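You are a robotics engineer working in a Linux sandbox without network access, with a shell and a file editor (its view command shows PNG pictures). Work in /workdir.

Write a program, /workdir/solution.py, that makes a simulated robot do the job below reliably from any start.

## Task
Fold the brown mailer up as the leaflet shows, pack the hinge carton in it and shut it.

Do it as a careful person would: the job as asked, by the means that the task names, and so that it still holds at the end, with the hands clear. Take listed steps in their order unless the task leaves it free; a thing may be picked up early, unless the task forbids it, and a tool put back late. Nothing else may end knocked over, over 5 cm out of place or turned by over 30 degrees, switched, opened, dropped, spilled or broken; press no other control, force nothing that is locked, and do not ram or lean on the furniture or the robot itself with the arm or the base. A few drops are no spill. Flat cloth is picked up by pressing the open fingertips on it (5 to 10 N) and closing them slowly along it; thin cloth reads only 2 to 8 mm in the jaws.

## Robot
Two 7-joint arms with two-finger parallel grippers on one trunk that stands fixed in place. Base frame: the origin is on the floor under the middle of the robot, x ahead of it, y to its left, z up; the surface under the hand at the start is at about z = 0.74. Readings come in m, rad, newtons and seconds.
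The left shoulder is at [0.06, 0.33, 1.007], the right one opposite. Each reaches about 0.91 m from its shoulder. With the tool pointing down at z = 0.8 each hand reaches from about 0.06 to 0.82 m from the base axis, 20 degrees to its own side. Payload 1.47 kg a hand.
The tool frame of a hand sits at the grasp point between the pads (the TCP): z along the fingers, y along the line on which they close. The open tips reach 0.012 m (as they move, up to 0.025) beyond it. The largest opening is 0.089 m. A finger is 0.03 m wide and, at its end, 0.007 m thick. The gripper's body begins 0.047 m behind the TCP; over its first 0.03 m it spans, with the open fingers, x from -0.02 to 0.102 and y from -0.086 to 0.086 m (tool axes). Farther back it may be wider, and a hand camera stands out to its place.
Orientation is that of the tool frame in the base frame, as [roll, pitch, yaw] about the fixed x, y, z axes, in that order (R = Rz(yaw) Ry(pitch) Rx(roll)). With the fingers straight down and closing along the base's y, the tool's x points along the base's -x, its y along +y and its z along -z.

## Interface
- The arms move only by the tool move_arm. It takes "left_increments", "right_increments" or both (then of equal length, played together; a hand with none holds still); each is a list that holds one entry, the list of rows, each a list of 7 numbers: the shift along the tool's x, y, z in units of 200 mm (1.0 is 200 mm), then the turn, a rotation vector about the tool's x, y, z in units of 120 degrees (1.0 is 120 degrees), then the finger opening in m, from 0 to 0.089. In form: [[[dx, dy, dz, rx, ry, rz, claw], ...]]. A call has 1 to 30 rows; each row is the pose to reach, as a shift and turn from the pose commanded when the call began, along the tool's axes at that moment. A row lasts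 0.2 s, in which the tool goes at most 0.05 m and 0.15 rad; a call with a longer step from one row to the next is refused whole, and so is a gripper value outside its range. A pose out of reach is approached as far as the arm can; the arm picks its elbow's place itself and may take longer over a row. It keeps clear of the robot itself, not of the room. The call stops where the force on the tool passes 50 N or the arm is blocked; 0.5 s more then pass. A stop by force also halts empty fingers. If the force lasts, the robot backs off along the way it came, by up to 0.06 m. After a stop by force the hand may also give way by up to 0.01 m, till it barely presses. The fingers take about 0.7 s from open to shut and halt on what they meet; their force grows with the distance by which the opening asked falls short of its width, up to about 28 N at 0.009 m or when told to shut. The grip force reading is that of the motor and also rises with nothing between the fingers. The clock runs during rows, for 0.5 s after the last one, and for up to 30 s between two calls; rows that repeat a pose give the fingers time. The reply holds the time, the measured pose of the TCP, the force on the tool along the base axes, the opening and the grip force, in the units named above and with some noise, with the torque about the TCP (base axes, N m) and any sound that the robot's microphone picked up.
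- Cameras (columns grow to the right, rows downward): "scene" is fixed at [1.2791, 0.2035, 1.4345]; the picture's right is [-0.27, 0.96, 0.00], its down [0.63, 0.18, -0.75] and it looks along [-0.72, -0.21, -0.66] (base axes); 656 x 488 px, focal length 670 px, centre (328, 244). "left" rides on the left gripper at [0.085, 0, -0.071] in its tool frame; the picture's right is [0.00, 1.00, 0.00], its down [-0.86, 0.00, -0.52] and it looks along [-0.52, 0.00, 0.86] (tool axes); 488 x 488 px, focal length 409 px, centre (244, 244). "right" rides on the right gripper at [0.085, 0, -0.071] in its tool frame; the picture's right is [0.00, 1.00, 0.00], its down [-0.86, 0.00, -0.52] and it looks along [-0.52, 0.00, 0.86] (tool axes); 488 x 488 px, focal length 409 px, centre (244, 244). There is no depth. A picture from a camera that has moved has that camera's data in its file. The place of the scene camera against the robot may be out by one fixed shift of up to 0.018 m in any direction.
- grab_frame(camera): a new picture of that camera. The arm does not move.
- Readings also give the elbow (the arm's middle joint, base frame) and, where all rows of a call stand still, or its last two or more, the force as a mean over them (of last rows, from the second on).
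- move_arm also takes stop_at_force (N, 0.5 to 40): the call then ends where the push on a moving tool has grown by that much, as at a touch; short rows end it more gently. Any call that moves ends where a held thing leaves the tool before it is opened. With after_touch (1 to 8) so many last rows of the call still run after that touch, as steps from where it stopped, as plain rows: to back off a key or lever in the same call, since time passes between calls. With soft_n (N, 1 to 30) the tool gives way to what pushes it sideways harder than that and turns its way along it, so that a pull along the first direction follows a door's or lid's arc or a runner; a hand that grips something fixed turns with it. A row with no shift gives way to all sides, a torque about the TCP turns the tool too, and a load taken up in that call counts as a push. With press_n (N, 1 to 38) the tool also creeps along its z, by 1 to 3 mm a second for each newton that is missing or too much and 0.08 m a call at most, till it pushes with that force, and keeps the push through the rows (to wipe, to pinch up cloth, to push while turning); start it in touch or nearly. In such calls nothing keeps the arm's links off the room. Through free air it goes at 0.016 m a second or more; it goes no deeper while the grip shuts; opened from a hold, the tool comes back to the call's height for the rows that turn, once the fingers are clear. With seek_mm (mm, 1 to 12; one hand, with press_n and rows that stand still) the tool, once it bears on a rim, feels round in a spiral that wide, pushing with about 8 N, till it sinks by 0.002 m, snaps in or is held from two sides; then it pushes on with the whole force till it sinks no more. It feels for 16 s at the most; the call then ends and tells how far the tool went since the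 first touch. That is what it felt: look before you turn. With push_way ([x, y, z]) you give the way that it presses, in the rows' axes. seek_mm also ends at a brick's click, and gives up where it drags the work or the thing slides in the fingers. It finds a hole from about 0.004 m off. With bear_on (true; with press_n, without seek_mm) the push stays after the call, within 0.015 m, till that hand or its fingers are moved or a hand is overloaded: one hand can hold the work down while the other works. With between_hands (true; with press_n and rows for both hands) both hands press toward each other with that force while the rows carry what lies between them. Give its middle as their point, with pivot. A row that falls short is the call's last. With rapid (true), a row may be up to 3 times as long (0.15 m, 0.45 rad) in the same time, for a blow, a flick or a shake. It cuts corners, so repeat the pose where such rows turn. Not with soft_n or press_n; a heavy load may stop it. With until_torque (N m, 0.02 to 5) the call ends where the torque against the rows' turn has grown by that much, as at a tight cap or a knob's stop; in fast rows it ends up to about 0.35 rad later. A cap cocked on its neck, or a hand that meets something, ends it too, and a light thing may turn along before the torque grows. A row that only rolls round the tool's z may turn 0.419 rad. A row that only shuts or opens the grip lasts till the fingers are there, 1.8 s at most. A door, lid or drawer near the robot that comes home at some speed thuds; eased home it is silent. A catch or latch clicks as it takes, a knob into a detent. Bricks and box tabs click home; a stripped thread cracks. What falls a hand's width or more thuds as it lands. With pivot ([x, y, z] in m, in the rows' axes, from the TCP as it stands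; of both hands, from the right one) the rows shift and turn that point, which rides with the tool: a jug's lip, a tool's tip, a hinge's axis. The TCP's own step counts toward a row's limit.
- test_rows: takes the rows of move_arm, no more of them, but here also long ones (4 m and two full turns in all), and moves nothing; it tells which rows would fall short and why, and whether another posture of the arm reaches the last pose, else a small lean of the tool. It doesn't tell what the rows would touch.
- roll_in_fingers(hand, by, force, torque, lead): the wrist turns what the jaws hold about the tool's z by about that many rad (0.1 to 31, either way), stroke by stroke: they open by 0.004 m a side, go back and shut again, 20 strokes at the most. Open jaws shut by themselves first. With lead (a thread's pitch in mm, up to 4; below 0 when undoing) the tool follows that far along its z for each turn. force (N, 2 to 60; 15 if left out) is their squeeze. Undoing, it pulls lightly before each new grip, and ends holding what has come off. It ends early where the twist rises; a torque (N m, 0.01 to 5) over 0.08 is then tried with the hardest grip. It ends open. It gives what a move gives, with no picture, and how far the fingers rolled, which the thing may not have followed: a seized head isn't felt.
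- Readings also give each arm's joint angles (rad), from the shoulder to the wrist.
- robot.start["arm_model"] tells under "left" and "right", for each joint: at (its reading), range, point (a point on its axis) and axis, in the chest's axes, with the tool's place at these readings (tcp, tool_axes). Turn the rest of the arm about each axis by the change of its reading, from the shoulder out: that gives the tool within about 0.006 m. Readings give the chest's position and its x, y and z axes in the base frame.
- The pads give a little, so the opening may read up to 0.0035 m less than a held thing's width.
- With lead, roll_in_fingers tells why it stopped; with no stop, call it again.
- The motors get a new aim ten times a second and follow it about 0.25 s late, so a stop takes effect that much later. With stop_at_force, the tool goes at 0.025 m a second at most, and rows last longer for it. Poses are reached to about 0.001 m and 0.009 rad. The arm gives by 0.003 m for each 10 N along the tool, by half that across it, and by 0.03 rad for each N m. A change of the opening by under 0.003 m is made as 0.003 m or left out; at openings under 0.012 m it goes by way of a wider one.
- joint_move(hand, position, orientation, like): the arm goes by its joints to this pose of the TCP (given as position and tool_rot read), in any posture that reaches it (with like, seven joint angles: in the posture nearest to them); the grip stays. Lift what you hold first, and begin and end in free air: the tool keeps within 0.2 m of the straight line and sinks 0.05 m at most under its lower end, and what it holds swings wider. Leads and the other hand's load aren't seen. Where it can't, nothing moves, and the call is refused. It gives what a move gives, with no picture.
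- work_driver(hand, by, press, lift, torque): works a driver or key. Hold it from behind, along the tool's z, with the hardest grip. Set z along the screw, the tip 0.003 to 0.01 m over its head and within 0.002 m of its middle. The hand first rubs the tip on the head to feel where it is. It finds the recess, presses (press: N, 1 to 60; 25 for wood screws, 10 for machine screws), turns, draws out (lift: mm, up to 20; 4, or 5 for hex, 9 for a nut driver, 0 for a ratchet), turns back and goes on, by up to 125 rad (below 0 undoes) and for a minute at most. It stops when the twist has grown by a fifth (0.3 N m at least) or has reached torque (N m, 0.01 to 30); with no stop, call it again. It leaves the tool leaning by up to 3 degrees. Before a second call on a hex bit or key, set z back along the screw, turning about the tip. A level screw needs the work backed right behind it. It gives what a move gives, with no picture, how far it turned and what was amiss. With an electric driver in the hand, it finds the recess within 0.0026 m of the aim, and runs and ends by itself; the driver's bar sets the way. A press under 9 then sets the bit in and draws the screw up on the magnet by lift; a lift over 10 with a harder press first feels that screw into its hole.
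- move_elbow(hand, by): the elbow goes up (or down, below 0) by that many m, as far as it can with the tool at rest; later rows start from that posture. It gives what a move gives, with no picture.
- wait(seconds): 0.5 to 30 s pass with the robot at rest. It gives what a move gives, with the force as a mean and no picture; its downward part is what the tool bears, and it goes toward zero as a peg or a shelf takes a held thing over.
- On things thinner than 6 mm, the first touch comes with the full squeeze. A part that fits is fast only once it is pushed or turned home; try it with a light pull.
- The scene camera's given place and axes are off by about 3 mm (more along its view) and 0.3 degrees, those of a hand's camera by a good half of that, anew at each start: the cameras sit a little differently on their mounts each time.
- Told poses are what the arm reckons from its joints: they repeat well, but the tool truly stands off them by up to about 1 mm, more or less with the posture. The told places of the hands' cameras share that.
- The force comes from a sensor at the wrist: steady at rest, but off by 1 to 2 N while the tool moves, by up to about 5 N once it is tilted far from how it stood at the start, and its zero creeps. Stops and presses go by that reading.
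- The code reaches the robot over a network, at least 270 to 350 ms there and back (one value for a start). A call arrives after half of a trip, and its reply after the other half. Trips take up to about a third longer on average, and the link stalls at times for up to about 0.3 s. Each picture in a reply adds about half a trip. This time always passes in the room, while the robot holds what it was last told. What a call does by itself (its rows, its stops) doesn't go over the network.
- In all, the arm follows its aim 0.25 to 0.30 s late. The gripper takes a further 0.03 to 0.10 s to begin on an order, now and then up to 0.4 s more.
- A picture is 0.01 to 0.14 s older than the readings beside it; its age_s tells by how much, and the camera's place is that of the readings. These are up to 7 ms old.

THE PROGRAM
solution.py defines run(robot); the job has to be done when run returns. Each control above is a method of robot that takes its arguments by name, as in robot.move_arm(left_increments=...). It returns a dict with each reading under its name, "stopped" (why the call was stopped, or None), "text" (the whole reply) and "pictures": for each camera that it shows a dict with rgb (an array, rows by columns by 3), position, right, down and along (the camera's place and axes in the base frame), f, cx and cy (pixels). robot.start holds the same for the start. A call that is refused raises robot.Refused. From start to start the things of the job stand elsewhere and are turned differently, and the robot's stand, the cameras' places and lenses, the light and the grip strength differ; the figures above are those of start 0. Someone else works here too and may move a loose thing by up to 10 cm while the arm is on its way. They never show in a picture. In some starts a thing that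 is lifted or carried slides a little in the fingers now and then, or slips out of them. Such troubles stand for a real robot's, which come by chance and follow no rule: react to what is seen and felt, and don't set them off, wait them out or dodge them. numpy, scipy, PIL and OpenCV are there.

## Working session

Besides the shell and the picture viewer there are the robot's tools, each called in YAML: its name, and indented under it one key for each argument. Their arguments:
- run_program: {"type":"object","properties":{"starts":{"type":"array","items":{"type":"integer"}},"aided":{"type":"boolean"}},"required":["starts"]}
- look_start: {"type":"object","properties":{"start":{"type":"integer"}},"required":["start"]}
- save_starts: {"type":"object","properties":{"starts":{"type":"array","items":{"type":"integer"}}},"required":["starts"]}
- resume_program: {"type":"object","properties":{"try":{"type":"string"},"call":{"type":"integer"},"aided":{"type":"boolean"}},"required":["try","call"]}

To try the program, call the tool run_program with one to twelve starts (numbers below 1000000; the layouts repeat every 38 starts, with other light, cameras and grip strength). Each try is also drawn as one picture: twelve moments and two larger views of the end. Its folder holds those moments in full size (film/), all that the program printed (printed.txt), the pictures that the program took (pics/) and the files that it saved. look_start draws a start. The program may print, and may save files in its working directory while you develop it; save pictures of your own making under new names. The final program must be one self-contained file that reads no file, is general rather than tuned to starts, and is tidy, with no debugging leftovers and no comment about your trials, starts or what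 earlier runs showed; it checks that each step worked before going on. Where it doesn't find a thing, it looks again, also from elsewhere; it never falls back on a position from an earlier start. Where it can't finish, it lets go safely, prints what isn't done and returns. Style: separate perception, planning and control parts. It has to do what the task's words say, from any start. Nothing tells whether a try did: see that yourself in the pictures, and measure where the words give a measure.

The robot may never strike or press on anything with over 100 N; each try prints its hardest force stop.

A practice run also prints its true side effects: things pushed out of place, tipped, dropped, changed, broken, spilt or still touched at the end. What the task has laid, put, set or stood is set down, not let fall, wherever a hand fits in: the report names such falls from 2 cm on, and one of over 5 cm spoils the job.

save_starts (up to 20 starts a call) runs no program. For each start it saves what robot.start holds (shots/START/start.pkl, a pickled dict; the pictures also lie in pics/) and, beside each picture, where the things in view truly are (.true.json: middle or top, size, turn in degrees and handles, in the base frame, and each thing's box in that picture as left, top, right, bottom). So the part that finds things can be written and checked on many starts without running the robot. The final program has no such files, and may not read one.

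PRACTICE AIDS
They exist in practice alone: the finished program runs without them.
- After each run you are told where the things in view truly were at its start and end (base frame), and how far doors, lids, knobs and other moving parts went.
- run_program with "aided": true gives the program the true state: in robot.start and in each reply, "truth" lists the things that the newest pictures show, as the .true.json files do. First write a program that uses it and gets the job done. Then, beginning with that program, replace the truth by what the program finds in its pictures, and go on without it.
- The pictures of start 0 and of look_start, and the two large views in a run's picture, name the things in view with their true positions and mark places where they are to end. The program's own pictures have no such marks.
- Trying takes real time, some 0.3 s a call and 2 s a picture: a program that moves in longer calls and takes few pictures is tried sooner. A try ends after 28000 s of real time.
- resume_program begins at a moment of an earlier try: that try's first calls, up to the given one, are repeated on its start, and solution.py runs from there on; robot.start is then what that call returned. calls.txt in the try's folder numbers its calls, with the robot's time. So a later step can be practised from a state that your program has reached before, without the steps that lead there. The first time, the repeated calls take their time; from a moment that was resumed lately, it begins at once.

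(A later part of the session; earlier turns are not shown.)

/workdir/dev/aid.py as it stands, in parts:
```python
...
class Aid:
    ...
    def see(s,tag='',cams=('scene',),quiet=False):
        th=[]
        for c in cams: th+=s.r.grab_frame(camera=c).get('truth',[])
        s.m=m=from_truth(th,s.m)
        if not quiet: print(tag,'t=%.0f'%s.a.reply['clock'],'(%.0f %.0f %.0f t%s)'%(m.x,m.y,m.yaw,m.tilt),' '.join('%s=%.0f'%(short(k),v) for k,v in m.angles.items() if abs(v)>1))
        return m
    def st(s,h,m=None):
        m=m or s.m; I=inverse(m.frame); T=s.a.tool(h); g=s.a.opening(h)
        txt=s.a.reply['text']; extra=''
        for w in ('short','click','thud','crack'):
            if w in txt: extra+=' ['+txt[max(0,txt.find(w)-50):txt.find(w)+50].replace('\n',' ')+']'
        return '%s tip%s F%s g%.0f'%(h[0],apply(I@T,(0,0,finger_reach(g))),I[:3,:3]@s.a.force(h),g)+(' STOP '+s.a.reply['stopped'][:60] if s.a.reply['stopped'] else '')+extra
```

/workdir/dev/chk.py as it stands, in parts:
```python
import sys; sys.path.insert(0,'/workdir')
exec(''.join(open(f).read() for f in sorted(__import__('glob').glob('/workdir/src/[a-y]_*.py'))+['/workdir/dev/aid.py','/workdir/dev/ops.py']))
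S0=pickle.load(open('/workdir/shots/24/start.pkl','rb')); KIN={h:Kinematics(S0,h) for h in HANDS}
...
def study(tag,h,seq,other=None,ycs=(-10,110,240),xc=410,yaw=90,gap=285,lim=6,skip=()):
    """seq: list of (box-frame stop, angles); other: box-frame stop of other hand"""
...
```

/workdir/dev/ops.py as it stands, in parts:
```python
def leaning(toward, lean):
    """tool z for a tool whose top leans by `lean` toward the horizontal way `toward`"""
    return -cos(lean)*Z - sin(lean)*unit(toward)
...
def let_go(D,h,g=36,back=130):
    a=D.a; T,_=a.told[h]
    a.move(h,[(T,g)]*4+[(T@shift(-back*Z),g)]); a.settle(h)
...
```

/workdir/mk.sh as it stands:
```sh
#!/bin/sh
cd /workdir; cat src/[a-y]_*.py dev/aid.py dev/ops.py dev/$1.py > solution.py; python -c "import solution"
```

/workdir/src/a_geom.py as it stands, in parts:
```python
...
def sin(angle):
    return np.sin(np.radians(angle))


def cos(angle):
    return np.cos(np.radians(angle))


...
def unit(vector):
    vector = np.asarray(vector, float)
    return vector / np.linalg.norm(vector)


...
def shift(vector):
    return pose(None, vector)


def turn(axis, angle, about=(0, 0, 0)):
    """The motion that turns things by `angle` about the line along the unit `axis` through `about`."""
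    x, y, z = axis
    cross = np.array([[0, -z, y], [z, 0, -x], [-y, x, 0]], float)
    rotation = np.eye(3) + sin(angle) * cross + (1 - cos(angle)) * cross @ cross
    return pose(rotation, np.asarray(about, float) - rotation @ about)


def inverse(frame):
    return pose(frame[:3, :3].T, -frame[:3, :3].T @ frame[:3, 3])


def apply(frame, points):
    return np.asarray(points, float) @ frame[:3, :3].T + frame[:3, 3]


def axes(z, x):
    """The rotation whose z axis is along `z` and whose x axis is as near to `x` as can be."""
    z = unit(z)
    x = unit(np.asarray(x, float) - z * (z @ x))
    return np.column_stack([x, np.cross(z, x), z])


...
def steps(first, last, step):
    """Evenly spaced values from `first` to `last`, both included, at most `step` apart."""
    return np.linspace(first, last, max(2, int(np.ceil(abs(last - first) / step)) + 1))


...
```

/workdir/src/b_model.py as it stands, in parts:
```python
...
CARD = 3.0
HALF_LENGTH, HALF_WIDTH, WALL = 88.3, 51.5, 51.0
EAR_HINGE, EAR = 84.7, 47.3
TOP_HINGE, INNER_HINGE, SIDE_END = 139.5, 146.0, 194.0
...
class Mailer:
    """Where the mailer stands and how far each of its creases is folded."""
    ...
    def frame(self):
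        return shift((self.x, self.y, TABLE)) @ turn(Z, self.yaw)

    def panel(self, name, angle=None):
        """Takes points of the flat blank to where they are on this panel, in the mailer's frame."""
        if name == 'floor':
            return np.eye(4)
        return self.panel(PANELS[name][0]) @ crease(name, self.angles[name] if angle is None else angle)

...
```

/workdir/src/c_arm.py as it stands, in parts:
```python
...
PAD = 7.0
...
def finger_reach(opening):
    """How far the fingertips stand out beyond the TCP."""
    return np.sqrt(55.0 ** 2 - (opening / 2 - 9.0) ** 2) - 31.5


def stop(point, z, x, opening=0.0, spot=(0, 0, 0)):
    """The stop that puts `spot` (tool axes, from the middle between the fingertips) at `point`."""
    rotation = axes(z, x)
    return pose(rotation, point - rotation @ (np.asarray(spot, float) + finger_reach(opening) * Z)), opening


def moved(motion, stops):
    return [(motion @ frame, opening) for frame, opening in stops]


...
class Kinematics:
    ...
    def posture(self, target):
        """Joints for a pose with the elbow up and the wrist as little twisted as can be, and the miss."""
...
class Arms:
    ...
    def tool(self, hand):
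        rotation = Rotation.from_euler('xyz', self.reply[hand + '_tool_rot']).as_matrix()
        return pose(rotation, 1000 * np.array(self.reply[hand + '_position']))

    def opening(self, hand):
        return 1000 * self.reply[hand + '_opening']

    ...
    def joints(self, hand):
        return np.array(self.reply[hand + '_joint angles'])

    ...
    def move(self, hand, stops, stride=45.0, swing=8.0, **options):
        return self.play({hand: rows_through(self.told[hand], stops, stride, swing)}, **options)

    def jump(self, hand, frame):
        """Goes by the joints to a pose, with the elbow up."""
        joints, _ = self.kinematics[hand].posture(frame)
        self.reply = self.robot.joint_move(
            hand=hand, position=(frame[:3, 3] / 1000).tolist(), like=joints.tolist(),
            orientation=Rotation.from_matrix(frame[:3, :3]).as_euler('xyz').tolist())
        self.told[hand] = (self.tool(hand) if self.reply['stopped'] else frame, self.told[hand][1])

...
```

resume_program:
  try: "019_start24"
  call: 39
  aided: true

```text
start 24: the program ran to its end; ended at 124 s after 22 calls; force stops 0; side effects: none; picture: runs/020_start24/film.png
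truly, at the start (base frame, m): brown mailer middle [0.566, 0.059, 0.741], turned -179.0 degrees; hinge carton middle [0.816, -0.001, 0.753], turned -17.0 degrees; brown mailer inside top [0.567, 0.055, 0.743], turned -179.0 degrees; mailer leaflet middle [0.55, -0.304, 0.873], turned 180.0 degrees; brown mailer right front ear middle [0.457, 0.132, 0.741], turned to -0.0 degrees (shut 90.0, open 0.0); brown mailer right wall top middle [0.424, 0.056, 0.741], turned to -0.0 degrees (shut 90.0, open 0.0); brown mailer right inner wall middle [0.396, 0.055, 0.741], turned to 0.0 degrees (shut 90.0, open 0.0); brown mailer right outer wall middle [0.452, 0.057, 0.741], turned to -0.0 degrees (shut 90.0, open 0.0); brown mailer front wall middle [0.565, 0.136, 0.741], turned to 0.0 degrees (shut 90.0, open 0.0); brown mailer right lid wing middle [0.475, -0.096, 0.741], turned to 0.0 degrees (shut 90.0, open 0.0); brown mailer tuck flap middle [0.572, -0.165, 0.741], turned to -0.0 degrees (shut 90.0, open 0.0); brown mailer right back ear middle [0.461, -0.019, 0.741], turned to 0.0 degrees (shut 90.0, open 0.0); brown mailer lid middle [0.57, -0.093, 0.741], turned to -0.0 degrees (shut 90.0, open 0.0); brown mailer back wall middle [0.568, -0.018, 0.741], turned to -0.0 degrees (shut 90.0, open 0.0); brown mailer left front ear middle [0.672, 0.138, 0.741], turned to -0.0 degrees (shut 90.0, open 0.0); brown mailer left lid wing middle [0.665, -0.092, 0.741], turned to 0.0 degrees (shut 90.0, open 0.0)
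truly, at the end (base frame, m): brown mailer middle [0.41, 0.078, 0.742], turned -90.0 degrees; hinge carton middle [0.816, -0.001, 0.753], turned -17.0 degrees; brown mailer inside top [0.414, 0.078, 0.743], turned -90.0 degrees; brown mailer tuck flap middle [0.517, 0.078, 0.905], turned to 1.5 degrees (shut 90.0, open 0.0); brown mailer right inner wall middle [0.411, -0.093, 0.742], turned to 0.1 degrees (shut 90.0, open 0.0); brown mailer right wall top middle [0.411, -0.065, 0.742], turned to 1.0 degrees (shut 90.0, open 0.0); brown mailer lid middle [0.495, 0.078, 0.837], turned to 1.2 degrees (shut 90.0, open 0.0); brown mailer right front ear middle [0.352, -0.029, 0.765], turned to -2.4 degrees (shut 90.0, open 0.0); brown mailer right outer wall middle [0.411, -0.036, 0.742], turned to -0.0 degrees (shut 90.0, open 0.0); brown mailer right lid wing middle [0.495, -0.017, 0.838], turned to 0.9 degrees (shut 90.0, open 0.0); brown mailer right back ear middle [0.471, -0.029, 0.764], turned to -1.4 degrees (shut 90.0, open 0.0); brown mailer left lid wing middle [0.494, 0.174, 0.838], turned to 0.1 degrees (shut 90.0, open 0.0); mailer leaflet middle [0.55, -0.304, 0.873], turned 180.0 degrees; brown mailer back wall middle [0.47, 0.078, 0.766], turned to 70.4 degrees (shut 90.0, open 0.0); brown mailer front wall middle [0.353, 0.078, 0.766], turned to 75.9 degrees (shut 90.0, open 0.0); brown mailer left back ear middle [0.47, 0.185, 0.764], turned to -1.4 degrees (shut 90.0, open 0.0)
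truly, parts that move: brown mailer right front ear turns from 90 (shut) to 0 (open) degrees: -0 at the start, -2.5 to -0 on the way, -2.4 at the end; brown mailer right wall top turns from 90 (shut) to 0 (open) degrees: -0 at the start, -0 to 1 on the way, 1 at the end; brown mailer right inner wall turns from 90 (shut) to 0 (open) degrees: 0 at the start, 0 to 0.1 on the way, 0.1 at the end; brown mailer right outer wall turns from 90 (shut) to 0 (open) degrees: -0 at the start, -0.1 to 2.6 on the way, -0 at the end; brown mailer front wall turns from 90 (shut) to 0 (open) degrees: 0 at the start, 0 to 90 on the way, 75.9 at the end; brown mailer right lid wing turns from 90 (shut) to 0 (open) degrees: 0 at the start, 0 to 0.9 on the way, 0.9 at the end; brown mailer tuck flap turns from 90 (shut) to 0 (open) degrees: -0 at the start, -0 to 1.8 on the way, 1.5 at the end; brown mailer right back ear turns from 90 (shut) to 0 (open) degrees: 0 at the start, -1.4 to 1.1 on the way, -1.4 at the end
start t=87 (410 78 90 t0) front=76 back=29 fe+=-2 fe-=-2 be-=1
pin r tip[-121.4    9.7    7.5] F[-3.1  5.4 15.9] g0
pinned t=99 (410 78 90 t0) front=76 back=29 fe+=-2 fe-=-2 be-=1
60 l tip[ -35.3 -115.6  159. ] F[ 0.3 -0.8  0.2] g44  t=106 (410 78 90 t0) front=76 back=59 lid=6 fe+=-2 fe-=-2 be-=1
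90 l tip[-34.7 -11.2 177.8] F[ 0.2 -1.  -0.2] g44  t=110 (410 78 90 t0) front=76 back=90 lid=9 tuck=2 fe+=-2 fe-=-2 be-=1
120 l tip[-35.3  73.2 146. ] F[ 0.2 -0.7  0.7] g44  t=113 (410 78 90 t0) front=76 back=121 lid=8 tuck=2 fe+=-2 fe-=-2 be-=1
137 l tip[-35.  110.  110.2] F[ 0.2 -1.3  0.5] g44  t=116 (410 78 90 t0) front=76 back=135 lid=11 tuck=2 fe+=-2 fe-=-2 be-=-1
back t=120 (410 79 90 t0) front=76 back=71 lid=1 tuck=2 fe+=-2 be+=-1 fe-=-2 be-=-1
free t=122 (410 79 90 t0) front=76 back=71 lid=1 tuck=2 fe+=-2 be+=-1 fe-=-2 be-=-1
end t=124 (410 78 90 t0) front=76 back=70 lid=1 tuck=2 fe+=-2 be+=-1 fe-=-2 be-=-1
```

```bash
cd /workdir
cat >> dev/ops.py <<'E'
TIPPTS=np.array([(sx*(8+7*cos(t)),sy*PAD,-7+7*sin(t)) for sx in (1,-1) for sy in (1,-1) for t in steps(0,90,15)]+[(sx*8.5,sy*13,-8) for sx in (1,-1) for sy in (1,-1)])
def poke(point,normal,z,x):
    """closed fingers touching the face with this outward normal, their middle over point"""
    R=axes(z,x); depth=-(TIPPTS@(R.T@normal)).min()
    return stop(point+depth*normal,z,x)
def ear_stop(m,wall,end,phi,gap=0.0):
    side=1 if wall=='front' else -1
    W=m.panel(wall); out=end*X; inward=W[:3,2]; up=side*W[:3,1]
    hinge=apply(W,(end*EAR_HINGE,side*HALF_WIDTH,CARD/2))
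    along=cos(phi)*out+sin(phi)*inward; normal=sin(phi)*out-cos(phi)*inward
    if wall=='back':
        z=-unit(up+np.interp(phi,[0,90,146],[0.6,0.55,0.3])*out+np.interp(phi,[0,60,146],[0,0.15,0.6])*inward)
    else:
        z=-unit(up+0.45*out)
    return poke(hinge+np.interp(phi,[0,90,146],[36,32,34])*along+20*up+(CARD/2+gap)*normal,normal,z,out)
def wall_grip(end,g=3,u=42,lean=25):
    z=leaning(end*X,lean)
    return stop(np.array([end*u,HALF_WIDTH,18]),z,end*X,3)[0],g
E
cat > dev/c2.py <<'E'
exec(open('/workdir/dev/chk.py').read())
for end,h,oh in ((1,'left','right'),(-1,'right','left')):
  hold=wall_grip(-end)
  study('hold',oh,[(wall_grip(-end,40),{'front':90,'back':75,('front ear',-end):88,('back ear',-end):88})],skip=['front'])
  for back in (70,82):
    base={'front':90,'back':back}
    m=Mailer(0,0,0,base)
    seq=[(ear_stop(m,'back',end,p),base|{('back ear',end):p}) for p in (0,30,60,90,120,146)]
    s=ear_stop(m,'back',end,0,8); seq=[((s[0]@shift(-d*Z),0),base) for d in (80,40,0)]+seq
    study('back ear',h,seq,hold,ycs=(-10,240) if back==70 else ())
  base[('back ear',end)]=88; m=Mailer(0,0,0,base)
  seq=[(ear_stop(m,'front',end,p),base|{('front ear',end):p}) for p in (0,30,60,90,120,146)]
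  study('front ear',h,seq,hold,ycs=(-10,240))
E
python dev/c2.py
```

```text
== hold right 
   yc -10 miss 0.0 reach 298 joint margin 0.56(j4) min|q6| 0.36 leaflet 116 arms 999
   yc 110 miss 0.0 reach 365 joint margin 0.80(j4) min|q6| 0.27 leaflet 116 arms 999
   yc 240 miss 0.0 reach 448 joint margin 1.02(j7) min|q6| 0.25 leaflet 116 arms 999
== back ear left pad+1/table:3@2 pad-1/table:5@2 rib-1/be+:0@3 pad-1/be+:-2@6 pad+1/be+:-2@6 linkC+1/w+:1@6 body/w+:2@6 rib+1/be+:1@8
   grippers 74
   yc -10 miss 0.1 reach 470 joint margin 0.66(j4) min|q6| 0.16 leaflet 335 arms 171
   yc 240 miss 0.1 reach 511 joint margin 0.48(j4) min|q6| 0.36 leaflet 335 arms 130
== back ear left rib-1/be+:0@3 pad-1/be+:-2@6 pad+1/be+:-2@6 linkC+1/w+:1@6 body/w+:2@6 rib+1/be+:1@8
   grippers 70
== front ear left pad+1/fe+:-1@3 rib+1/fe+:-0@0 pad-1/fe+:-1@3 rib-1/fe+:1@5
   grippers 81
   yc -10 miss 0.0 reach 319 joint margin 0.42(j4) min|q6| 0.39 leaflet 337 arms 184
   yc 240 miss 0.0 reach 287 joint margin 0.40(j4) min|q6| 0.66 leaflet 337 arms 168
== hold left 
   yc -10 miss 0.0 reach 308 joint margin 0.60(j4) min|q6| 0.34 leaflet 315 arms 999
   yc 110 miss 0.0 reach 256 joint margin 0.41(j4) min|q6| 0.46 leaflet 315 arms 999
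   yc 240 miss 0.0 reach 245 joint margin 0.38(j4) min|q6| 0.62 leaflet 315 arms 999
== back ear right pad+1/table:5@2 pad-1/table:3@2 rib+1/be-:0@3 pad+1/be-:-2@6 pad-1/be-:-2@6 linkC-1/w-:1@6 body/w-:2@6 rib-1/be-:1@8
   grippers 74
   yc -10 miss 0.2 reach 469 joint margin 0.63(j4) min|q6| 0.16 leaflet 30 arms 167
   yc 240 miss 0.2 reach 530 joint margin 0.81(j7) min|q6| 0.36 leaflet 30 arms 151
== back ear right rib+1/be-:0@3 pad+1/be-:-2@6 pad-1/be-:-2@6 linkC-1/w-:1@6 body/w-:2@6 rib-1/be-:1@8
   grippers 70
== front ear right pad-1/fe-:-1@3 rib-1/fe-:-0@0 pad+1/fe-:-1@3 rib+1/fe-:1@5
   grippers 81
   yc -10 miss 0.0 reach 310 joint margin 0.39(j4) min|q6| 0.41 leaflet 50 arms 183
   yc 240 miss 0.0 reach 453 joint margin 0.89(j4) min|q6| 0.23 leaflet 50 arms 175
```

```bash
cd /workdir; sed -i 's/\[0.6,0.55,0.3\]/[0.62,0.7,0.3]/; s/along+20\*up/along+23*up/' dev/ops.py; cat >> dev/ops.py <<'E'
def hold_wall(D,h,m,end):
    a=D.a; T=m.frame@wall_grip(end)[0]
    off=shift(m.frame[:3,1]*5)
    S=lambda d,g:(T@shift(-d*Z),g)
    a.jump(h,S(140,40)[0]); a.move(h,[S(130,44),S(90,44),(off@S(50,44)[0],44),(off@S(0,44)[0],44)])
    a.move(h,[S(0,g) for g in (30,20,10,0,0,0)]); print('hold',D.st(h,m))
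def fold_ear(D,w,m,wall,end,tops=(146,),jump=True):
    a=D.a; p0=m.angles[wall+' ear',end]
    S=lambda p,gap=0:moved(m.frame,[ear_stop(m,wall,end,p,gap)])[0]
    s=S(p0,8); up=lambda s,d:(s[0]@shift(-d*Z),0)
    if jump: a.jump(w,up(s,120)[0])
    a.move(w,[up(s,100),up(s,60),s]); cur=p0
    for top in tops:
        a.move(w,[S(p) for p in steps(cur,top,7)]+[S(top)]); print(top,D.st(w,m),end=' '); D.see(''); cur=top
    s=S(75,4)
    a.move(w,[S(p) for p in steps(cur,85,12)]+[s,up(s,100)]); D.see('free')
E
cat > dev/e10.py <<'E'
def run(robot):
    D=Aid(robot,24); a=D.a; m=D.see('start')
    a.move('left',[(shift((0,200,80))@a.told['left'][0],0)])
    hold_wall(D,'right',m,-1); m=D.see('held')
    fold_ear(D,'left',m,'back',1,(60,120,146))
    fold_ear(D,'left',m,'front',1,(60,120,146))
    let_go(D,'right',30); D.see('end')
E
./mk.sh e10; tail -3 runs/020_start24/calls.txt
```

```text
59 121.9 s grab_frame
60 123.8 s move_arm
61 124.0 s grab_frame
```

resume_program:
  try: "020_start24"
  call: 60
  aided: true

```text
start 24: the program ran to its end; ended at 171 s after 28 calls; force stops 0; side effects: none; picture: runs/021_start24/film.png
truly, at the start (base frame, m): brown mailer middle [0.566, 0.059, 0.741], turned -179.0 degrees; hinge carton middle [0.816, -0.001, 0.753], turned -17.0 degrees; brown mailer inside top [0.567, 0.055, 0.743], turned -179.0 degrees; mailer leaflet middle [0.55, -0.304, 0.873], turned 180.0 degrees; brown mailer right front ear middle [0.457, 0.132, 0.741], turned to -0.0 degrees (shut 90.0, open 0.0); brown mailer right wall top middle [0.424, 0.056, 0.741], turned to -0.0 degrees (shut 90.0, open 0.0); brown mailer right inner wall middle [0.396, 0.055, 0.741], turned to 0.0 degrees (shut 90.0, open 0.0);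 brown mailer right outer wall middle [0.452, 0.057, 0.741], turned to -0.0 degrees (shut 90.0, open 0.0); brown mailer front wall middle [0.565, 0.136, 0.741], turned to 0.0 degrees (shut 90.0, open 0.0); brown mailer right lid wing middle [0.475, -0.096, 0.741], turned to 0.0 degrees (shut 90.0, open 0.0); brown mailer tuck flap middle [0.572, -0.165, 0.741], turned to -0.0 degrees (shut 90.0, open 0.0); brown mailer right back ear middle [0.461, -0.019, 0.741], turned to 0.0 degrees (shut 90.0, open 0.0); brown mailer lid middle [0.57, -0.093, 0.741], turned to -0.0 degrees (shut 90.0, open 0.0); brown mailer back wall middle [0.568, -0.018, 0.741], turned to -0.0 degrees (shut 90.0, open 0.0); brown mailer left front ear middle [0.672, 0.138, 0.741], turned to -0.0 degrees (shut 90.0, open 0.0); brown mailer left lid wing middle [0.665, -0.092, 0.741], turned to 0.0 degrees (shut 90.0, open 0.0)
truly, at the end (base frame, m): brown mailer middle [0.411, 0.077, 0.741], turned -90.0 degrees; hinge carton middle [0.816, -0.001, 0.753], turned -17.0 degrees; brown mailer inside top [0.415, 0.077, 0.743], turned -90.0 degrees; brown mailer left front ear middle [0.374, 0.166, 0.77], turned to 78.6 degrees (shut 90.0, open 0.0); brown mailer left lid wing middle [0.486, 0.165, 0.841], turned to 55.9 degrees (shut 90.0, open 0.0); brown mailer right front ear middle [0.353, -0.031, 0.765], turned to -2.3 degrees (shut 90.0, open 0.0); brown mailer left inner wall middle [0.41, 0.248, 0.742], turned to -0.0 degrees (shut 90.0, open 0.0); brown mailer left wall top middle [0.41, 0.22, 0.742], turned to -0.0 degrees (shut 90.0, open 0.0); brown mailer left back ear middle [0.451, 0.167, 0.772], turned to 76.9 degrees (shut 90.0, open 0.0); brown mailer left outer wall middle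 [0.41, 0.191, 0.742], turned to 0.1 degrees (shut 90.0, open 0.0); brown mailer right lid wing middle [0.501, -0.018, 0.836], turned to 0.8 degrees (shut 90.0, open 0.0); brown mailer right outer wall middle [0.411, -0.037, 0.742], turned to 0.8 degrees (shut 90.0, open 0.0); brown mailer right wall top middle [0.412, -0.066, 0.742], turned to 0.9 degrees (shut 90.0, open 0.0); brown mailer front wall middle [0.353, 0.077, 0.766], turned to 76.1 degrees (shut 90.0, open 0.0); brown mailer right inner wall middle [0.412, -0.094, 0.743], turned to 0.1 degrees (shut 90.0, open 0.0); brown mailer right back ear middle [0.472, -0.03, 0.764], turned to -0.0 degrees (shut 90.0, open 0.0)
truly, parts that move: brown mailer right front ear turns from 90 (shut) to 0 (open) degrees: -0 at the start, -2.4 to -0 on the way, -2.3 at the end; brown mailer right wall top turns from 90 (shut) to 0 (open) degrees: -0 at the start, -0 to 1 on the way, 0.9 at the end; brown mailer right inner wall turns from 90 (shut) to 0 (open) degrees: 0 at the start, 0 to 0.1 on the way, 0.1 at the end; brown mailer right outer wall turns from 90 (shut) to 0 (open) degrees: -0 at the start, -0.1 to 2.7 on the way, 0.8 at the end; brown mailer front wall turns from 90 (shut) to 0 (open) degrees: 0 at the start, 0 to 94.3 on the way, 76.1 at the end; brown mailer right lid wing turns from 90 (shut) to 0 (open) degrees: 0 at the start, 0 to 0.9 on the way, 0.8 at the end; brown mailer tuck flap turns from 90 (shut) to 0 (open) degrees: -0 at the start, -0 to 1.8 on the way, 1.5 at the end; brown mailer right back ear turns from 90 (shut) to 0 (open) degrees: 0 at the start, -1.4 to 1.1 on the way, -0 at the end
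start t=124 (410 78 90 t0) front=76 back=70 lid=1 tuck=2 be+=-1 fe-=-2 be-=-1
hold r tip[-42.2  51.4  18.2] F[-0.7 -0.3  0.2] g3
held t=132 (410 77 90 t0) front=90 back=68 tuck=2 fe+=-2 be+=-1 fe-=-2 be-=-1
60 l tip[114.  -40.2  30.8] F[ 1.7 -1.1  0. ] g0  t=139 (409 77 90 t4) front=94 back=85 tuck=2 fe+=-2 be+=48 fe-=-2 be-=-1
120 l tip[ 80.3 -27.4  35.5] F[ 3.3 -0.3  0. ] g0  t=143 (412 75 89 t3) front=90 back=76 tuck=2 fe+=-2 be+=48 w+=61 fe-=-2 o-=3
146 l tip[ 64.1 -33.2  33.6] F[3.3 0.  0.4] g0  t=145 (413 75 89 t3) front=90 back=74 lid=1 tuck=2 fe+=-2 be+=48 w+=107 fe-=-2 o-=3
free t=149 (411 77 90 t2) front=90 back=68 lid=1 tuck=2 fe+=-2 be+=77 w+=56 fe-=-2 o-=2
60 l tip[114.2  30.1  24.3] F[1.1 1.  0. ] g0  t=156 (412 77 89 t2) front=90 back=68 lid=1 tuck=2 fe+=60 be+=77 w+=56 fe-=-2 o-=2
120 l tip[81.5 15.6 24.8] F[ 1.  -0.3  0.2] g0  t=160 (411 77 90 t2) front=90 back=68 lid=1 tuck=2 fe+=123 be+=77 w+=56 fe-=-2 o-=2
146 l tip[64.9 20.5 25.1] F[ 0.8 -0.3  0.1] g0  t=162 (410 77 90 t2) front=90 back=68 lid=1 tuck=2 fe+=146 be+=77 w+=56 fe-=-2 o-=2
free t=167 (410 77 90 t2) front=90 back=68 lid=1 tuck=2 fe+=79 be+=77 w+=56 fe-=-2 o-=2
end t=170 (411 77 90 t0) front=76 back=68 lid=1 tuck=2 fe+=79 be+=77 w+=56 fe-=-2
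```

```bash
cd /workdir; python - <<'E'
s=open('/workdir/dev/ops.py').read()
i=s.index('def ear_stop'); j=s.index('def wall_grip')
s=s[:i]+'''def ear_stop(m,wall,end,phi,gap=0.0):
    side=1 if wall=='front' else -1
    sway=np.interp(phi,[0,20,60,90,120,157],[0,14,10,2,-3,-6]) if wall=='back' else 0
    W=m.panel(wall,m.angles[wall]+sway); out=end*X; inward=W[:3,2]; up=side*W[:3,1]
    hinge=apply(W,(end*EAR_HINGE,side*HALF_WIDTH,CARD/2))
    along=cos(phi)*out+sin(phi)*inward; normal=sin(phi)*out-cos(phi)*inward
    if wall=='back':
        k=[0,60,90,120,157]
        z=-unit(Z+np.interp(phi,k,[1.1,1.15,1.1,0.85,0.55])*out+np.interp(phi,k,[-0.1,0.1,0.45,0.6,0.6])*Y); x=-out
    else:
        z=-unit(up+np.interp(phi,[100,157],[0.45,0.3])*out); x=out
    return poke(hinge+np.interp(phi,[0,90,146],[33,31,33])*along+21*up+(CARD/2+gap)*normal,normal,z,x)
'''+s[j:]
open('/workdir/dev/ops.py','w').write(s)
E
cat > dev/c2.py <<'E'
exec(open('/workdir/dev/chk.py').read())
for end,h,oh in ((1,'left','right'),(-1,'right','left')):
  hold=wall_grip(-end)
  base={'front':90,'back':72}
  m=Mailer(0,0,0,base)
  for back in (64,75,90) if end>0 else (75,):
    base={'front':90,'back':back}
    seq=[(ear_stop(m,'back',end,p),base) for p in (0,30,60,90,105,120,140,157)]
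    s=ear_stop(m,'back',end,0,8); seq=[((s[0]@shift(-d*Z),0),base) for d in (80,40,0)]+seq
    study('back ear %d'%back,h,seq,hold,ycs=(-10,240) if back==75 else (),skip=[('back ear',end)],lim=10)
  base={'front':90,'back':72,('back ear',end):88}; m=Mailer(0,0,0,base)
  seq=[(ear_stop(m,'front',end,p),base|{('front ear',end):p}) for p in (0,30,60,90,120,157)]
  study('front ear',h,seq,hold,ycs=(-10,240))
E
python dev/c2.py
```

```text
== back ear 64 left pad+1/table:3@2 pad-1/table:2@2 pad+1/o+:9@4 pad-1/o+:9@4 body/fe+:10@8 pad-1/back:8@10
   grippers 27
== back ear 75 left cam/w+:9@2 pad+1/table:3@2 pad-1/table:2@2 pad+1/o+:9@4 pad-1/o+:9@4 body/fe+:10@8 pad+1/back:8@10 pad-1/back:3@10 rib-1/back:7@10
   grippers 27
   yc -10 miss 68.3 reach 406 joint margin 0.05(j7) min|q6| 0.58 leaflet 304 arms 137
   yc 240 miss 75.1 reach 479 joint margin 0.05(j7) min|q6| 0.03 leaflet 304 arms 135
== back ear 90 left pad+1/table:3@2 pad-1/table:2@2 pad+1/o+:9@4 pad-1/o+:9@4 linkB-1/w+:-1@10 linkC-1/w+:-5@10 body/w+:-6@10 body/fe+:10@8 pad-1/back:-1@10 rib-1/back:-1@10 linkB-1/lid:-1@10 linkC-1/lid:-4@10 body/lid:-2@10 pad+1/back:3@10 rib-1/lid:5@10 linkA-1/lid:5@10 rib-1/w+:6@10 linkA-1/w+:4@10
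   grippers 27
== front ear left pad+1/fe+:-2@3 rib+1/fe+:-0@0 pad-1/fe+:-2@3 rib-1/fe+:1@5
   grippers 72
   yc -10 miss 0.0 reach 320 joint margin 0.42(j4) min|q6| 0.37 leaflet 332 arms 171
   yc 240 miss 0.1 reach 286 joint margin 0.40(j4) min|q6| 0.56 leaflet 332 arms 148
== back ear 75 right cam/w-:9@2 pad+1/table:2@2 pad-1/table:3@2 pad+1/o-:9@4 pad-1/o-:9@4 body/fe-:10@8 pad+1/back:3@10 rib+1/back:7@10 pad-1/back:8@10
   grippers 27
   yc -10 miss 83.7 reach 404 joint margin 0.05(j7) min|q6| 0.65 leaflet 4 arms 137
   yc 240 miss 0.8 reach 515 joint margin 0.05(j7) min|q6| 0.07 leaflet 4 arms 124
== front ear right pad-1/fe-:-2@3 rib-1/fe-:-0@0 pad+1/fe-:-2@3 rib+1/fe-:1@5
   grippers 72
   yc -10 miss 0.0 reach 310 joint margin 0.39(j4) min|q6| 0.37 leaflet 52 arms 173
   yc 240 miss 0.2 reach 472 joint margin 0.90(j4) min|q6| 0.23 leaflet 52 arms 153
```

```bash
cd /workdir; cat > dev/c3.py <<'E'
exec(open('/workdir/dev/chk.py').read())
np.set_printoptions(precision=2)
m=Mailer(0,0,0,{'front':90,'back':72})
for end,h in ((1,'left'),(-1,'right')):
  for yc in (-10,240):
    F=Mailer(410,yc,90).frame
    for flip in (0,180):
      print(h,yc,flip)
      for p in (0,90,157):
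        q,e=KIN[h].posture(F@ear_stop(m,'back',end,p)[0]@turn(Z,flip)); print('   ',p,q,round(e,1))
E
python dev/c3.py
```

```text
left -10 0
    0 [ 0.13  0.43  0.02  2.23  1.21  0.9  -2.38] 0.0
    90 [ 0.39  0.19 -0.02  2.58  1.99  0.66  3.  ] 9.7
    157 [ 0.5   0.36  0.01  2.69 -0.26 -0.6  -0.92] 0.0
left -10 180
    0 [0.13 0.44 0.02 2.23 1.21 0.9  0.76] 0.0
    90 [ 0.4   0.19 -0.04  2.58  1.99  0.66 -0.1 ] 0.0
    157 [ 0.5   0.36  0.01  2.69 -0.26 -0.59  2.22] 0.0
left 240 0
    0 [-0.44  0.53  0.    2.05  0.76  1.19 -2.49] 0.0
    90 [-0.39  0.22 -0.08  2.53  1.21  0.97  3.  ] 14.9
    157 [-0.03  0.04 -0.03  2.69  1.78  0.48  2.86] 0.0
left 240 180
    0 [-0.44  0.53  0.    2.05  0.76  1.19  0.66] 0.0
    90 [-0.41  0.22 -0.06  2.53  1.21  0.97 -0.09] 0.0
    157 [-0.03  0.04 -0.03  2.69  1.78  0.48 -0.29] 0.0
right -10 0
    0 [ 0.09  0.43  0.01  2.23  1.18  0.92 -2.39] 0.0
    90 [ 0.33  0.17 -0.03  2.6   1.93  0.69  3.  ] 10.2
    157 [ 0.43  0.34  0.01  2.72 -0.33 -0.61 -0.92] 0.0
right -10 180
    0 [0.09 0.43 0.01 2.23 1.18 0.92 0.75] 0.0
    90 [ 0.34  0.17 -0.04  2.6   1.93  0.69 -0.1 ] 0.0
    157 [ 0.43  0.34  0.01  2.72 -0.33 -0.61  2.22] 0.0
right 240 0
    0 [ 0.53  0.64  0.12  1.91  1.42  0.64 -2.13] 0.0
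    90 [ 0.65  0.67  0.03  2.24 -0.62 -0.67 -0.42] 0.0
    157 [ 1.22  0.65 -0.23  2.1   0.28 -0.25 -0.92] 0.0
right 240 180
    0 [0.53 0.64 0.13 1.91 1.42 0.63 1.01] 0.0
    90 [ 0.98  0.5  -0.1   2.07  2.39  0.38 -0.  ] 0.0
    157 [ 1.21  0.65 -0.23  2.1   0.3  -0.25  2.21] 0.0
```

```bash
cd /workdir; python - <<'E'
s=open('/workdir/dev/ops.py').read()
s=s.replace("np.interp(phi,k,[1.1,1.15,1.1,0.85,0.55])*out+np.interp(phi,k,[-0.1,0.1,0.45,0.6,0.6])*Y); x=-out","np.interp(phi,k,[0.72,0.72,0.68,0.5,0.3])*out+np.interp(phi,k,[-0.1,0.3,0.45,0.48,0.5])*Y); x=out")
s=s.replace("along+21*up","along+23*up")
open('/workdir/dev/ops.py','w').write(s)
s=open('/workdir/dev/c2.py').read()
s=s.replace("ycs=(-10,240) if back==75 else (),","ycs=(-10,110,240) if back==75 else (),xc=460,").replace("(64,75,90)","(64,75,84)").replace("lim=10","lim=12")
open('/workdir/dev/c2.py','w').write(s)
E
python dev/c2.py
```

```text
== back ear 64 left pad+1/table:6@2 pad-1/table:7@2 pad+1/back:12@10
   grippers 67
== back ear 75 left pad+1/table:6@2 pad-1/table:7@2 pad+1/back:7@10 rib+1/back:8@10 pad-1/back:12@10
   grippers 67
   yc -10 miss 0.2 reach 448 joint margin 0.68(j5) min|q6| 0.04 leaflet 329 arms 99
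   yc 110 miss 0.3 reach 457 joint margin 0.63(j4) min|q6| 0.04 leaflet 329 arms 110
   yc 240 miss 0.4 reach 497 joint margin 0.59(j4) min|q6| 0.16 leaflet 329 arms 105
== back ear 84 left pad+1/table:6@2 pad-1/table:7@2 linkC+1/w+:-0@10 body/w+:0@10 pad+1/back:2@10 rib+1/back:2@10 linkC+1/lid:0@10 linkB+1/w+:5@10 pad-1/back:8@10 rib+1/lid:8@10 linkA+1/lid:11@10 linkB+1/lid:5@10 body/lid:3@10 rib+1/w+:11@10 linkA+1/w+:11@10
   grippers 67
== front ear left pad+1/fe+:-2@3 rib+1/fe+:-0@0 pad-1/fe+:-2@3 rib-1/fe+:1@5
   grippers 72
   yc -10 miss 0.0 reach 320 joint margin 0.42(j4) min|q6| 0.37 leaflet 332 arms 170
   yc 240 miss 0.1 reach 286 joint margin 0.40(j4) min|q6| 0.57 leaflet 332 arms 149
== back ear 75 right pad+1/table:7@2 pad-1/table:6@2 pad+1/back:12@10 pad-1/back:7@10 rib-1/back:8@10
   grippers 67
   yc -10 miss 0.3 reach 448 joint margin 0.70(j5) min|q6| 0.06 leaflet 24 arms 103
   yc 110 miss 0.1 reach 504 joint margin 0.71(j5) min|q6| 0.00 leaflet 24 arms 83
   yc 240 miss 0.3 reach 524 joint margin 1.17(j4) min|q6| 0.02 leaflet 24 arms 147
== front ear right pad-1/fe-:-2@3 rib-1/fe-:-0@0 pad+1/fe-:-2@3 rib+1/fe-:1@5
   grippers 72
   yc -10 miss 0.0 reach 310 joint margin 0.39(j4) min|q6| 0.38 leaflet 53 arms 172
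   yc 240 miss 0.2 reach 472 joint margin 0.89(j4) min|q6| 0.24 leaflet 53 arms 152
```

```bash
cd /workdir; cat > dev/e10.py <<'E'
def run(robot):
    D=Aid(robot,24); a=D.a; m=D.see('start')
    a.move('left',[(shift((0,200,80))@a.told['left'][0],0)])
    for end,w,h in ((1,'left','right'),(-1,'right','left')):
        hold_wall(D,h,m,-end); m=D.see('held')
        fold_ear(D,w,m,'back',end,(90,157)); print(a.joints(w),a.reply[w+'_elbow'])
        fold_ear(D,w,m,'front',end,(157,))
        if end>0: let_go(D,h,30); m=D.see('end')
E
./mk.sh e10
```

```text
(no output)
```

resume_program:
  try: "020_start24"
  call: 60
  aided: true

```text
start 24: the program ran to its end; ended at 202 s after 40 calls; force stops 0; side effects: rb box front is still touched; picture: runs/022_start24/film.png
truly, at the start (base frame, m): brown mailer middle [0.566, 0.059, 0.741], turned -179.0 degrees; hinge carton middle [0.816, -0.001, 0.753], turned -17.0 degrees; brown mailer inside top [0.567, 0.055, 0.743], turned -179.0 degrees; mailer leaflet middle [0.55, -0.304, 0.873], turned 180.0 degrees; brown mailer right front ear middle [0.457, 0.132, 0.741], turned to -0.0 degrees (shut 90.0, open 0.0); brown mailer right wall top middle [0.424, 0.056, 0.741], turned to -0.0 degrees (shut 90.0, open 0.0); brown mailer right inner wall middle [0.396, 0.055, 0.741], turned to 0.0 degrees (shut 90.0, open 0.0); brown mailer right outer wall middle [0.452, 0.057, 0.741], turned to -0.0 degrees (shut 90.0, open 0.0); brown mailer front wall middle [0.565, 0.136, 0.741], turned to 0.0 degrees (shut 90.0, open 0.0); brown mailer right lid wing middle [0.475, -0.096, 0.741], turned to 0.0 degrees (shut 90.0, open 0.0); brown mailer tuck flap middle [0.572, -0.165, 0.741],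 turned to -0.0 degrees (shut 90.0, open 0.0); brown mailer right back ear middle [0.461, -0.019, 0.741], turned to 0.0 degrees (shut 90.0, open 0.0); brown mailer lid middle [0.57, -0.093, 0.741], turned to -0.0 degrees (shut 90.0, open 0.0); brown mailer back wall middle [0.568, -0.018, 0.741], turned to -0.0 degrees (shut 90.0, open 0.0); brown mailer left front ear middle [0.672, 0.138, 0.741], turned to -0.0 degrees (shut 90.0, open 0.0); brown mailer left lid wing middle [0.665, -0.092, 0.741], turned to 0.0 degrees (shut 90.0, open 0.0)
truly, at the end (base frame, m): brown mailer middle [0.41, 0.078, 0.742], turned -90.0 degrees; hinge carton middle [0.816, -0.001, 0.753], turned -17.0 degrees; brown mailer inside top [0.414, 0.078, 0.743], turned -90.0 degrees; brown mailer left front ear middle [0.38, 0.165, 0.766], turned to 84.2 degrees (shut 90.0, open 0.0); brown mailer front wall middle [0.358, 0.078, 0.767], turned to 89.5 degrees (shut 90.0, open 0.0); brown mailer left outer wall middle [0.41, 0.192, 0.742], turned to 0.0 degrees (shut 90.0, open 0.0); brown mailer left back ear middle [0.455, 0.165, 0.774], turned to 83.9 degrees (shut 90.0, open 0.0); brown mailer left wall top middle [0.41, 0.221, 0.742], turned to -0.0 degrees (shut 90.0, open 0.0); brown mailer back wall middle [0.475, 0.078, 0.763], turned to 58.4 degrees (shut 90.0, open 0.0); brown mailer right front ear middle [0.38, -0.01, 0.766], turned to 83.2 degrees (shut 90.0, open 0.0); brown mailer right inner wall middle [0.409, -0.093, 0.742], turned to 0.1 degrees (shut 90.0, open 0.0); brown mailer left inner wall middle [0.41, 0.249, 0.742], turned to -0.0 degrees (shut 90.0, open 0.0); brown mailer right wall top middle [0.409, -0.065, 0.742], turned to 0.9 degrees (shut 90.0,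 open 0.0); brown mailer right outer wall middle [0.409, -0.036, 0.742], turned to 0.1 degrees (shut 90.0, open 0.0); brown mailer right back ear middle [0.455, -0.008, 0.774], turned to 88.7 degrees (shut 90.0, open 0.0); brown mailer right lid wing middle [0.514, -0.018, 0.828], turned to 0.8 degrees (shut 90.0, open 0.0)
truly, parts that move: brown mailer right front ear turns from 90 (shut) to 0 (open) degrees: -0 at the start, -2.4 to 154.7 on the way, 83.2 at the end; brown mailer right wall top turns from 90 (shut) to 0 (open) degrees: -0 at the start, -0 to 1 on the way, 0.9 at the end; brown mailer right inner wall turns from 90 (shut) to 0 (open) degrees: 0 at the start, 0 to 0.1 on the way, 0.1 at the end; brown mailer right outer wall turns from 90 (shut) to 0 (open) degrees: -0 at the start, -0 to 0.1 on the way, 0.1 at the end; brown mailer front wall turns from 90 (shut) to 0 (open) degrees: 0 at the start, 0 to 89.6 on the way, 89.5 at the end; brown mailer right lid wing turns from 90 (shut) to 0 (open) degrees: 0 at the start, 0 to 0.9 on the way, 0.8 at the end; brown mailer tuck flap turns from 90 (shut) to 0 (open) degrees: -0 at the start, -0 to 1.5 on the way, 1.5 at the end; brown mailer right back ear turns from 90 (shut) to 0 (open) degrees: 0 at the start, -1.4 to 160.9 on the way, 88.7 at the end
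start t=124 (410 78 90 t0) front=76 back=70 lid=1 tuck=2 be+=-1 fe-=-2 be-=-1
hold r tip[-42.  51.  18.] F[-0.6 -0.3  0.1] g3
held t=132 (410 78 90 t0) front=89 back=69 tuck=2 fe+=-2 be+=-1 fe-=-2 be-=-1
90 l tip[ 96.7 -29.3  33.9] F[ 1.2 -0.2  0.6] g0  t=141 (410 77 90 t0) front=89 back=83 tuck=2 fe+=-2 be+=97 fe-=-2 be-=-1
157 l tip[ 56.9 -44.8  30.7] F[0.2 0.3 0.4] g0  t=144 (410 77 90 t0) front=89 back=62 tuck=2 fe+=-2 be+=156 fe-=-2 be-=-1
free t=148 (410 78 90 t0) front=89 back=61 tuck=2 fe+=-2 be+=84 fe-=-2 be-=-1
[-0.3 -0.3  0.3  2.8  1.2  0.8  0.5] [0.0151, 0.297, 1.2989]
157 l tip[60.5 24.2 24.5] F[ 0.5 -0.7  0.1] g0  t=158 (410 78 90 t1) front=89 back=62 tuck=2 fe+=157 be+=84 fe-=-2 be-=-1
free t=162 (410 77 90 t1) front=89 back=62 tuck=2 fe+=84 be+=84 fe-=-2 be-=-1
end t=165 (410 77 90 t0) front=76 back=62 tuck=2 fe+=84 be+=84 fe-=-2 be-=-1
hold l tip[41.9 51.5 18. ] F[0.3 0.  0.6] g3
held t=172 (410 78 90 t0) front=90 back=62 tuck=2 fe+=84 be+=84 fe-=-2 be-=-1
90 r tip[-96.1 -33.5  35.8] F[-1.3 -0.5 -0.6] g0  t=180 (410 78 90 t0) front=90 back=80 tuck=2 fe+=84 be+=84 fe-=-2 be-=101
157 r tip[-56.2 -49.9  30.7] F[-0.5  0.5  0.3] g0  t=184 (410 78 90 t0) front=89 back=58 tuck=2 fe+=84 be+=84 fe-=-2 be-=161
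free t=188 (409 78 90 t0) front=90 back=58 tuck=2 fe+=84 be+=84 fe-=-2 be-=89
[ 0.3 -0.2  0.3  2.7  1.5  0.4  0.7] [0.0508, -0.317, 1.3041]
157 r tip[-60.5  23.7  24.4] F[-1.2 -0.6 -0.1] g0  t=198 (409 78 90 t0) front=90 back=58 tuck=2 fe+=84 be+=84 fe-=155 be-=89
free t=202 (410 78 90 t0) front=90 back=58 tuck=2 fe+=84 be+=84 fe-=83 be-=89
```

```bash
cd /workdir
cat >> dev/ops.py <<'E'
def jaw(point,way,lean,g,pad=False,x=Y):
    """open fingers closing along way; tip of the finger on the -way side at point (its back edge, or its pad edge)"""
    R=axes(leaning(way,lean),x); side=-np.sign(R[:,1]@way)
    return stop(np.asarray(point,float),R[:,2],x,g,(0,side*(g/2+(0 if pad else PAD)),0))
def jaw_tip(a,h,m,way):
    T=inverse(m.frame)@a.tool(h); g=a.opening(h)
    return apply(T,(0,-np.sign(T[:3,1]@way)*(g/2+PAD),finger_reach(g)))
def side_state(end,o,A=None,B=None):
    bend=np.interp(o,[0,16,35],[0,10.5,7.5])
    return {('outer',end):o,('top',end):bend if A is None else A,('inner',end):bend if B is None else B}
def side_lift(end,V=26,G=46,edge=SIDE_END,give=3.0):
    way=end*X; out=[]
    for o in list(steps(0,24,1.5))+list(steps(27,90,3.5)):
        ang=side_state(end,o); P=Mailer(0,0,0,ang).panel(('inner',end)); slope=sum(ang.values())
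        back=np.interp(slope,[45,62,95],[0,5,10])
        p=apply(P,(end*(SIDE_END-back),V,0))+way*(edge-SIDE_END-give*np.interp(o,[0,30,60],[1,1,0.5]))-Z*np.interp(slope,[0,45,62],[1.5,1.5,0])
        out.append((jaw(p,way,np.interp(slope,[42,65,90,105],[0,42,42,35]),G),ang))
    return out
def side_roll(end,V=26,G=46):
    way=end*X; out=[]
    for b in steps(22,180,7):
        ang=side_state(end,90,b/2,b/2); P=Mailer(0,0,0,ang).panel(('inner',end))
        r=np.interp(b,[20,90,140,180],[38,36,32,33]); lean=np.interp(b,[20,90,135,180],[35,25,14,0])
        p=apply(P,(end*(INNER_HINGE+r),np.interp(b,[20,90],[V,10]),0))
        R=axes(leaning(way,lean),Y); ty=R[:,1]*np.sign(R[:,1]@way)
        if b<90+lean: p=p+PAD*ty
        g=min(G,(HALF_LENGTH+CARD/2-p@way)/cos(lean))
        out.append((jaw(p,way,lean,g,True),ang))
    return out
E
cat > dev/c4.py <<'E'
exec(open('/workdir/dev/chk.py').read())
for end,h,oh in ((-1,'right','left'),(1,'left','right')):
  hold=wall_grip(-end)
  base={'front':90,'back':80,('back ear',end):90,('front ear',end):90}
  seq=[(s,base|a) for s,a in side_lift(end)[::3]+side_roll(end)[::2]]
  study('side',h,seq,hold,ycs=(-10,80,160,240),lim=10)
for s,a in side_roll(-1): print(np.round(s[0][:3,3]),round(s[1]),end='; ')
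E
python dev/c4.py; tail -2 runs/022_start24/calls.txt
```

```text
== side right pad+1/i-:-4@0 rib+1/i-:-0@10 pad+1/table:-2@0 rib+1/table:6@0 pad-1/table:-2@0 rib-1/table:6@0 pad-1/o-:0@19 pad-1/t-:1@23 pad-1/i-:4@15 pad-1/fe-:4@17 pad-1/be-:4@23 rib-1/o-:6@23 rib-1/t-:7@23 linkA-1/o-:7@23 pad+1/t-:3@23 linkA-1/t-:7@23 pad+1/fe-:6@23 rib-1/fe-:10@23 pad+1/be-:7@23 pad+1/o-:9@23 rib+1/t-:9@23 linkA+1/t-:7@23 linkA+1/i-:7@23
   grippers 65
   yc -10 miss 7.7 reach 337 joint margin 0.05(j7) min|q6| 0.29 leaflet 25 arms 145
   yc 80 miss 272.7 reach 390 joint margin 0.05(j7) min|q6| 0.26 leaflet 25 arms 137
   yc 160 miss 250.6 reach 448 joint margin 0.05(j7) min|q6| 0.03 leaflet 25 arms 129
   yc 240 miss 2.6 reach 510 joint margin 0.05(j7) min|q6| 0.02 leaflet 22 arms 121
== side left pad-1/i+:-4@0 rib-1/i+:-0@10 pad+1/table:-2@0 rib+1/table:6@0 pad-1/table:-2@0 rib-1/table:6@0 pad+1/o+:0@19 pad+1/t+:1@23 pad+1/i+:4@15 pad+1/fe+:4@17 pad+1/be+:4@23 rib+1/o+:6@23 rib+1/t+:7@23 linkA+1/o+:7@23 linkA+1/t+:7@23 pad-1/t+:3@23 rib+1/fe+:10@23 pad-1/fe+:6@23 pad-1/be+:7@23 pad-1/o+:9@23 rib-1/t+:9@23 linkA-1/t+:7@23 linkA-1/i+:7@23
   grippers 65
   yc -10 miss 1.8 reach 348 joint margin 0.05(j7) min|q6| 0.27 leaflet 325 arms 145
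   yc 80 miss 14.3 reach 304 joint margin 0.05(j7) min|q6| 0.36 leaflet 325 arms 145
   yc 160 miss 88.5 reach 311 joint margin 0.05(j7) min|q6| 0.37 leaflet 325 arms 145
   yc 240 miss 17.1 reach 354 joint margin 0.05(j7) min|q6| 0.38 leaflet 325 arms 137
[-98.  26. 107.] 12; [-96.  24. 104.] 17; [-93.  22. 100.] 22; [-91.  21.  97.] 26; [-89.  19.  93.] 30; [-87.  18.  88.] 33; [-85.  16.  84.] 35; [-84.  15.  80.] 37; [-83.  13.  76.] 39; [-82.  11.  71.] 39; [-81.  10.  68.] 39; [-81.  10.  64.] 38; [-81.  10.  61.] 37; [-78.  10.  59.] 42; [-78.  10.  57.] 39; [-79.  10.  54.] 37; [-79.  10.  53.] 34; [-80.  10.  51.] 31; [-81.  10.  49.] 28; [-81.  10.  48.] 24; [-82.  10.  46.] 21; [-83.  10.  45.] 17; [-84.  10.  44.] 13; [-85.  10.  43.] 9; 99 201.9 s move_arm
100 202.2 s grab_frame
```

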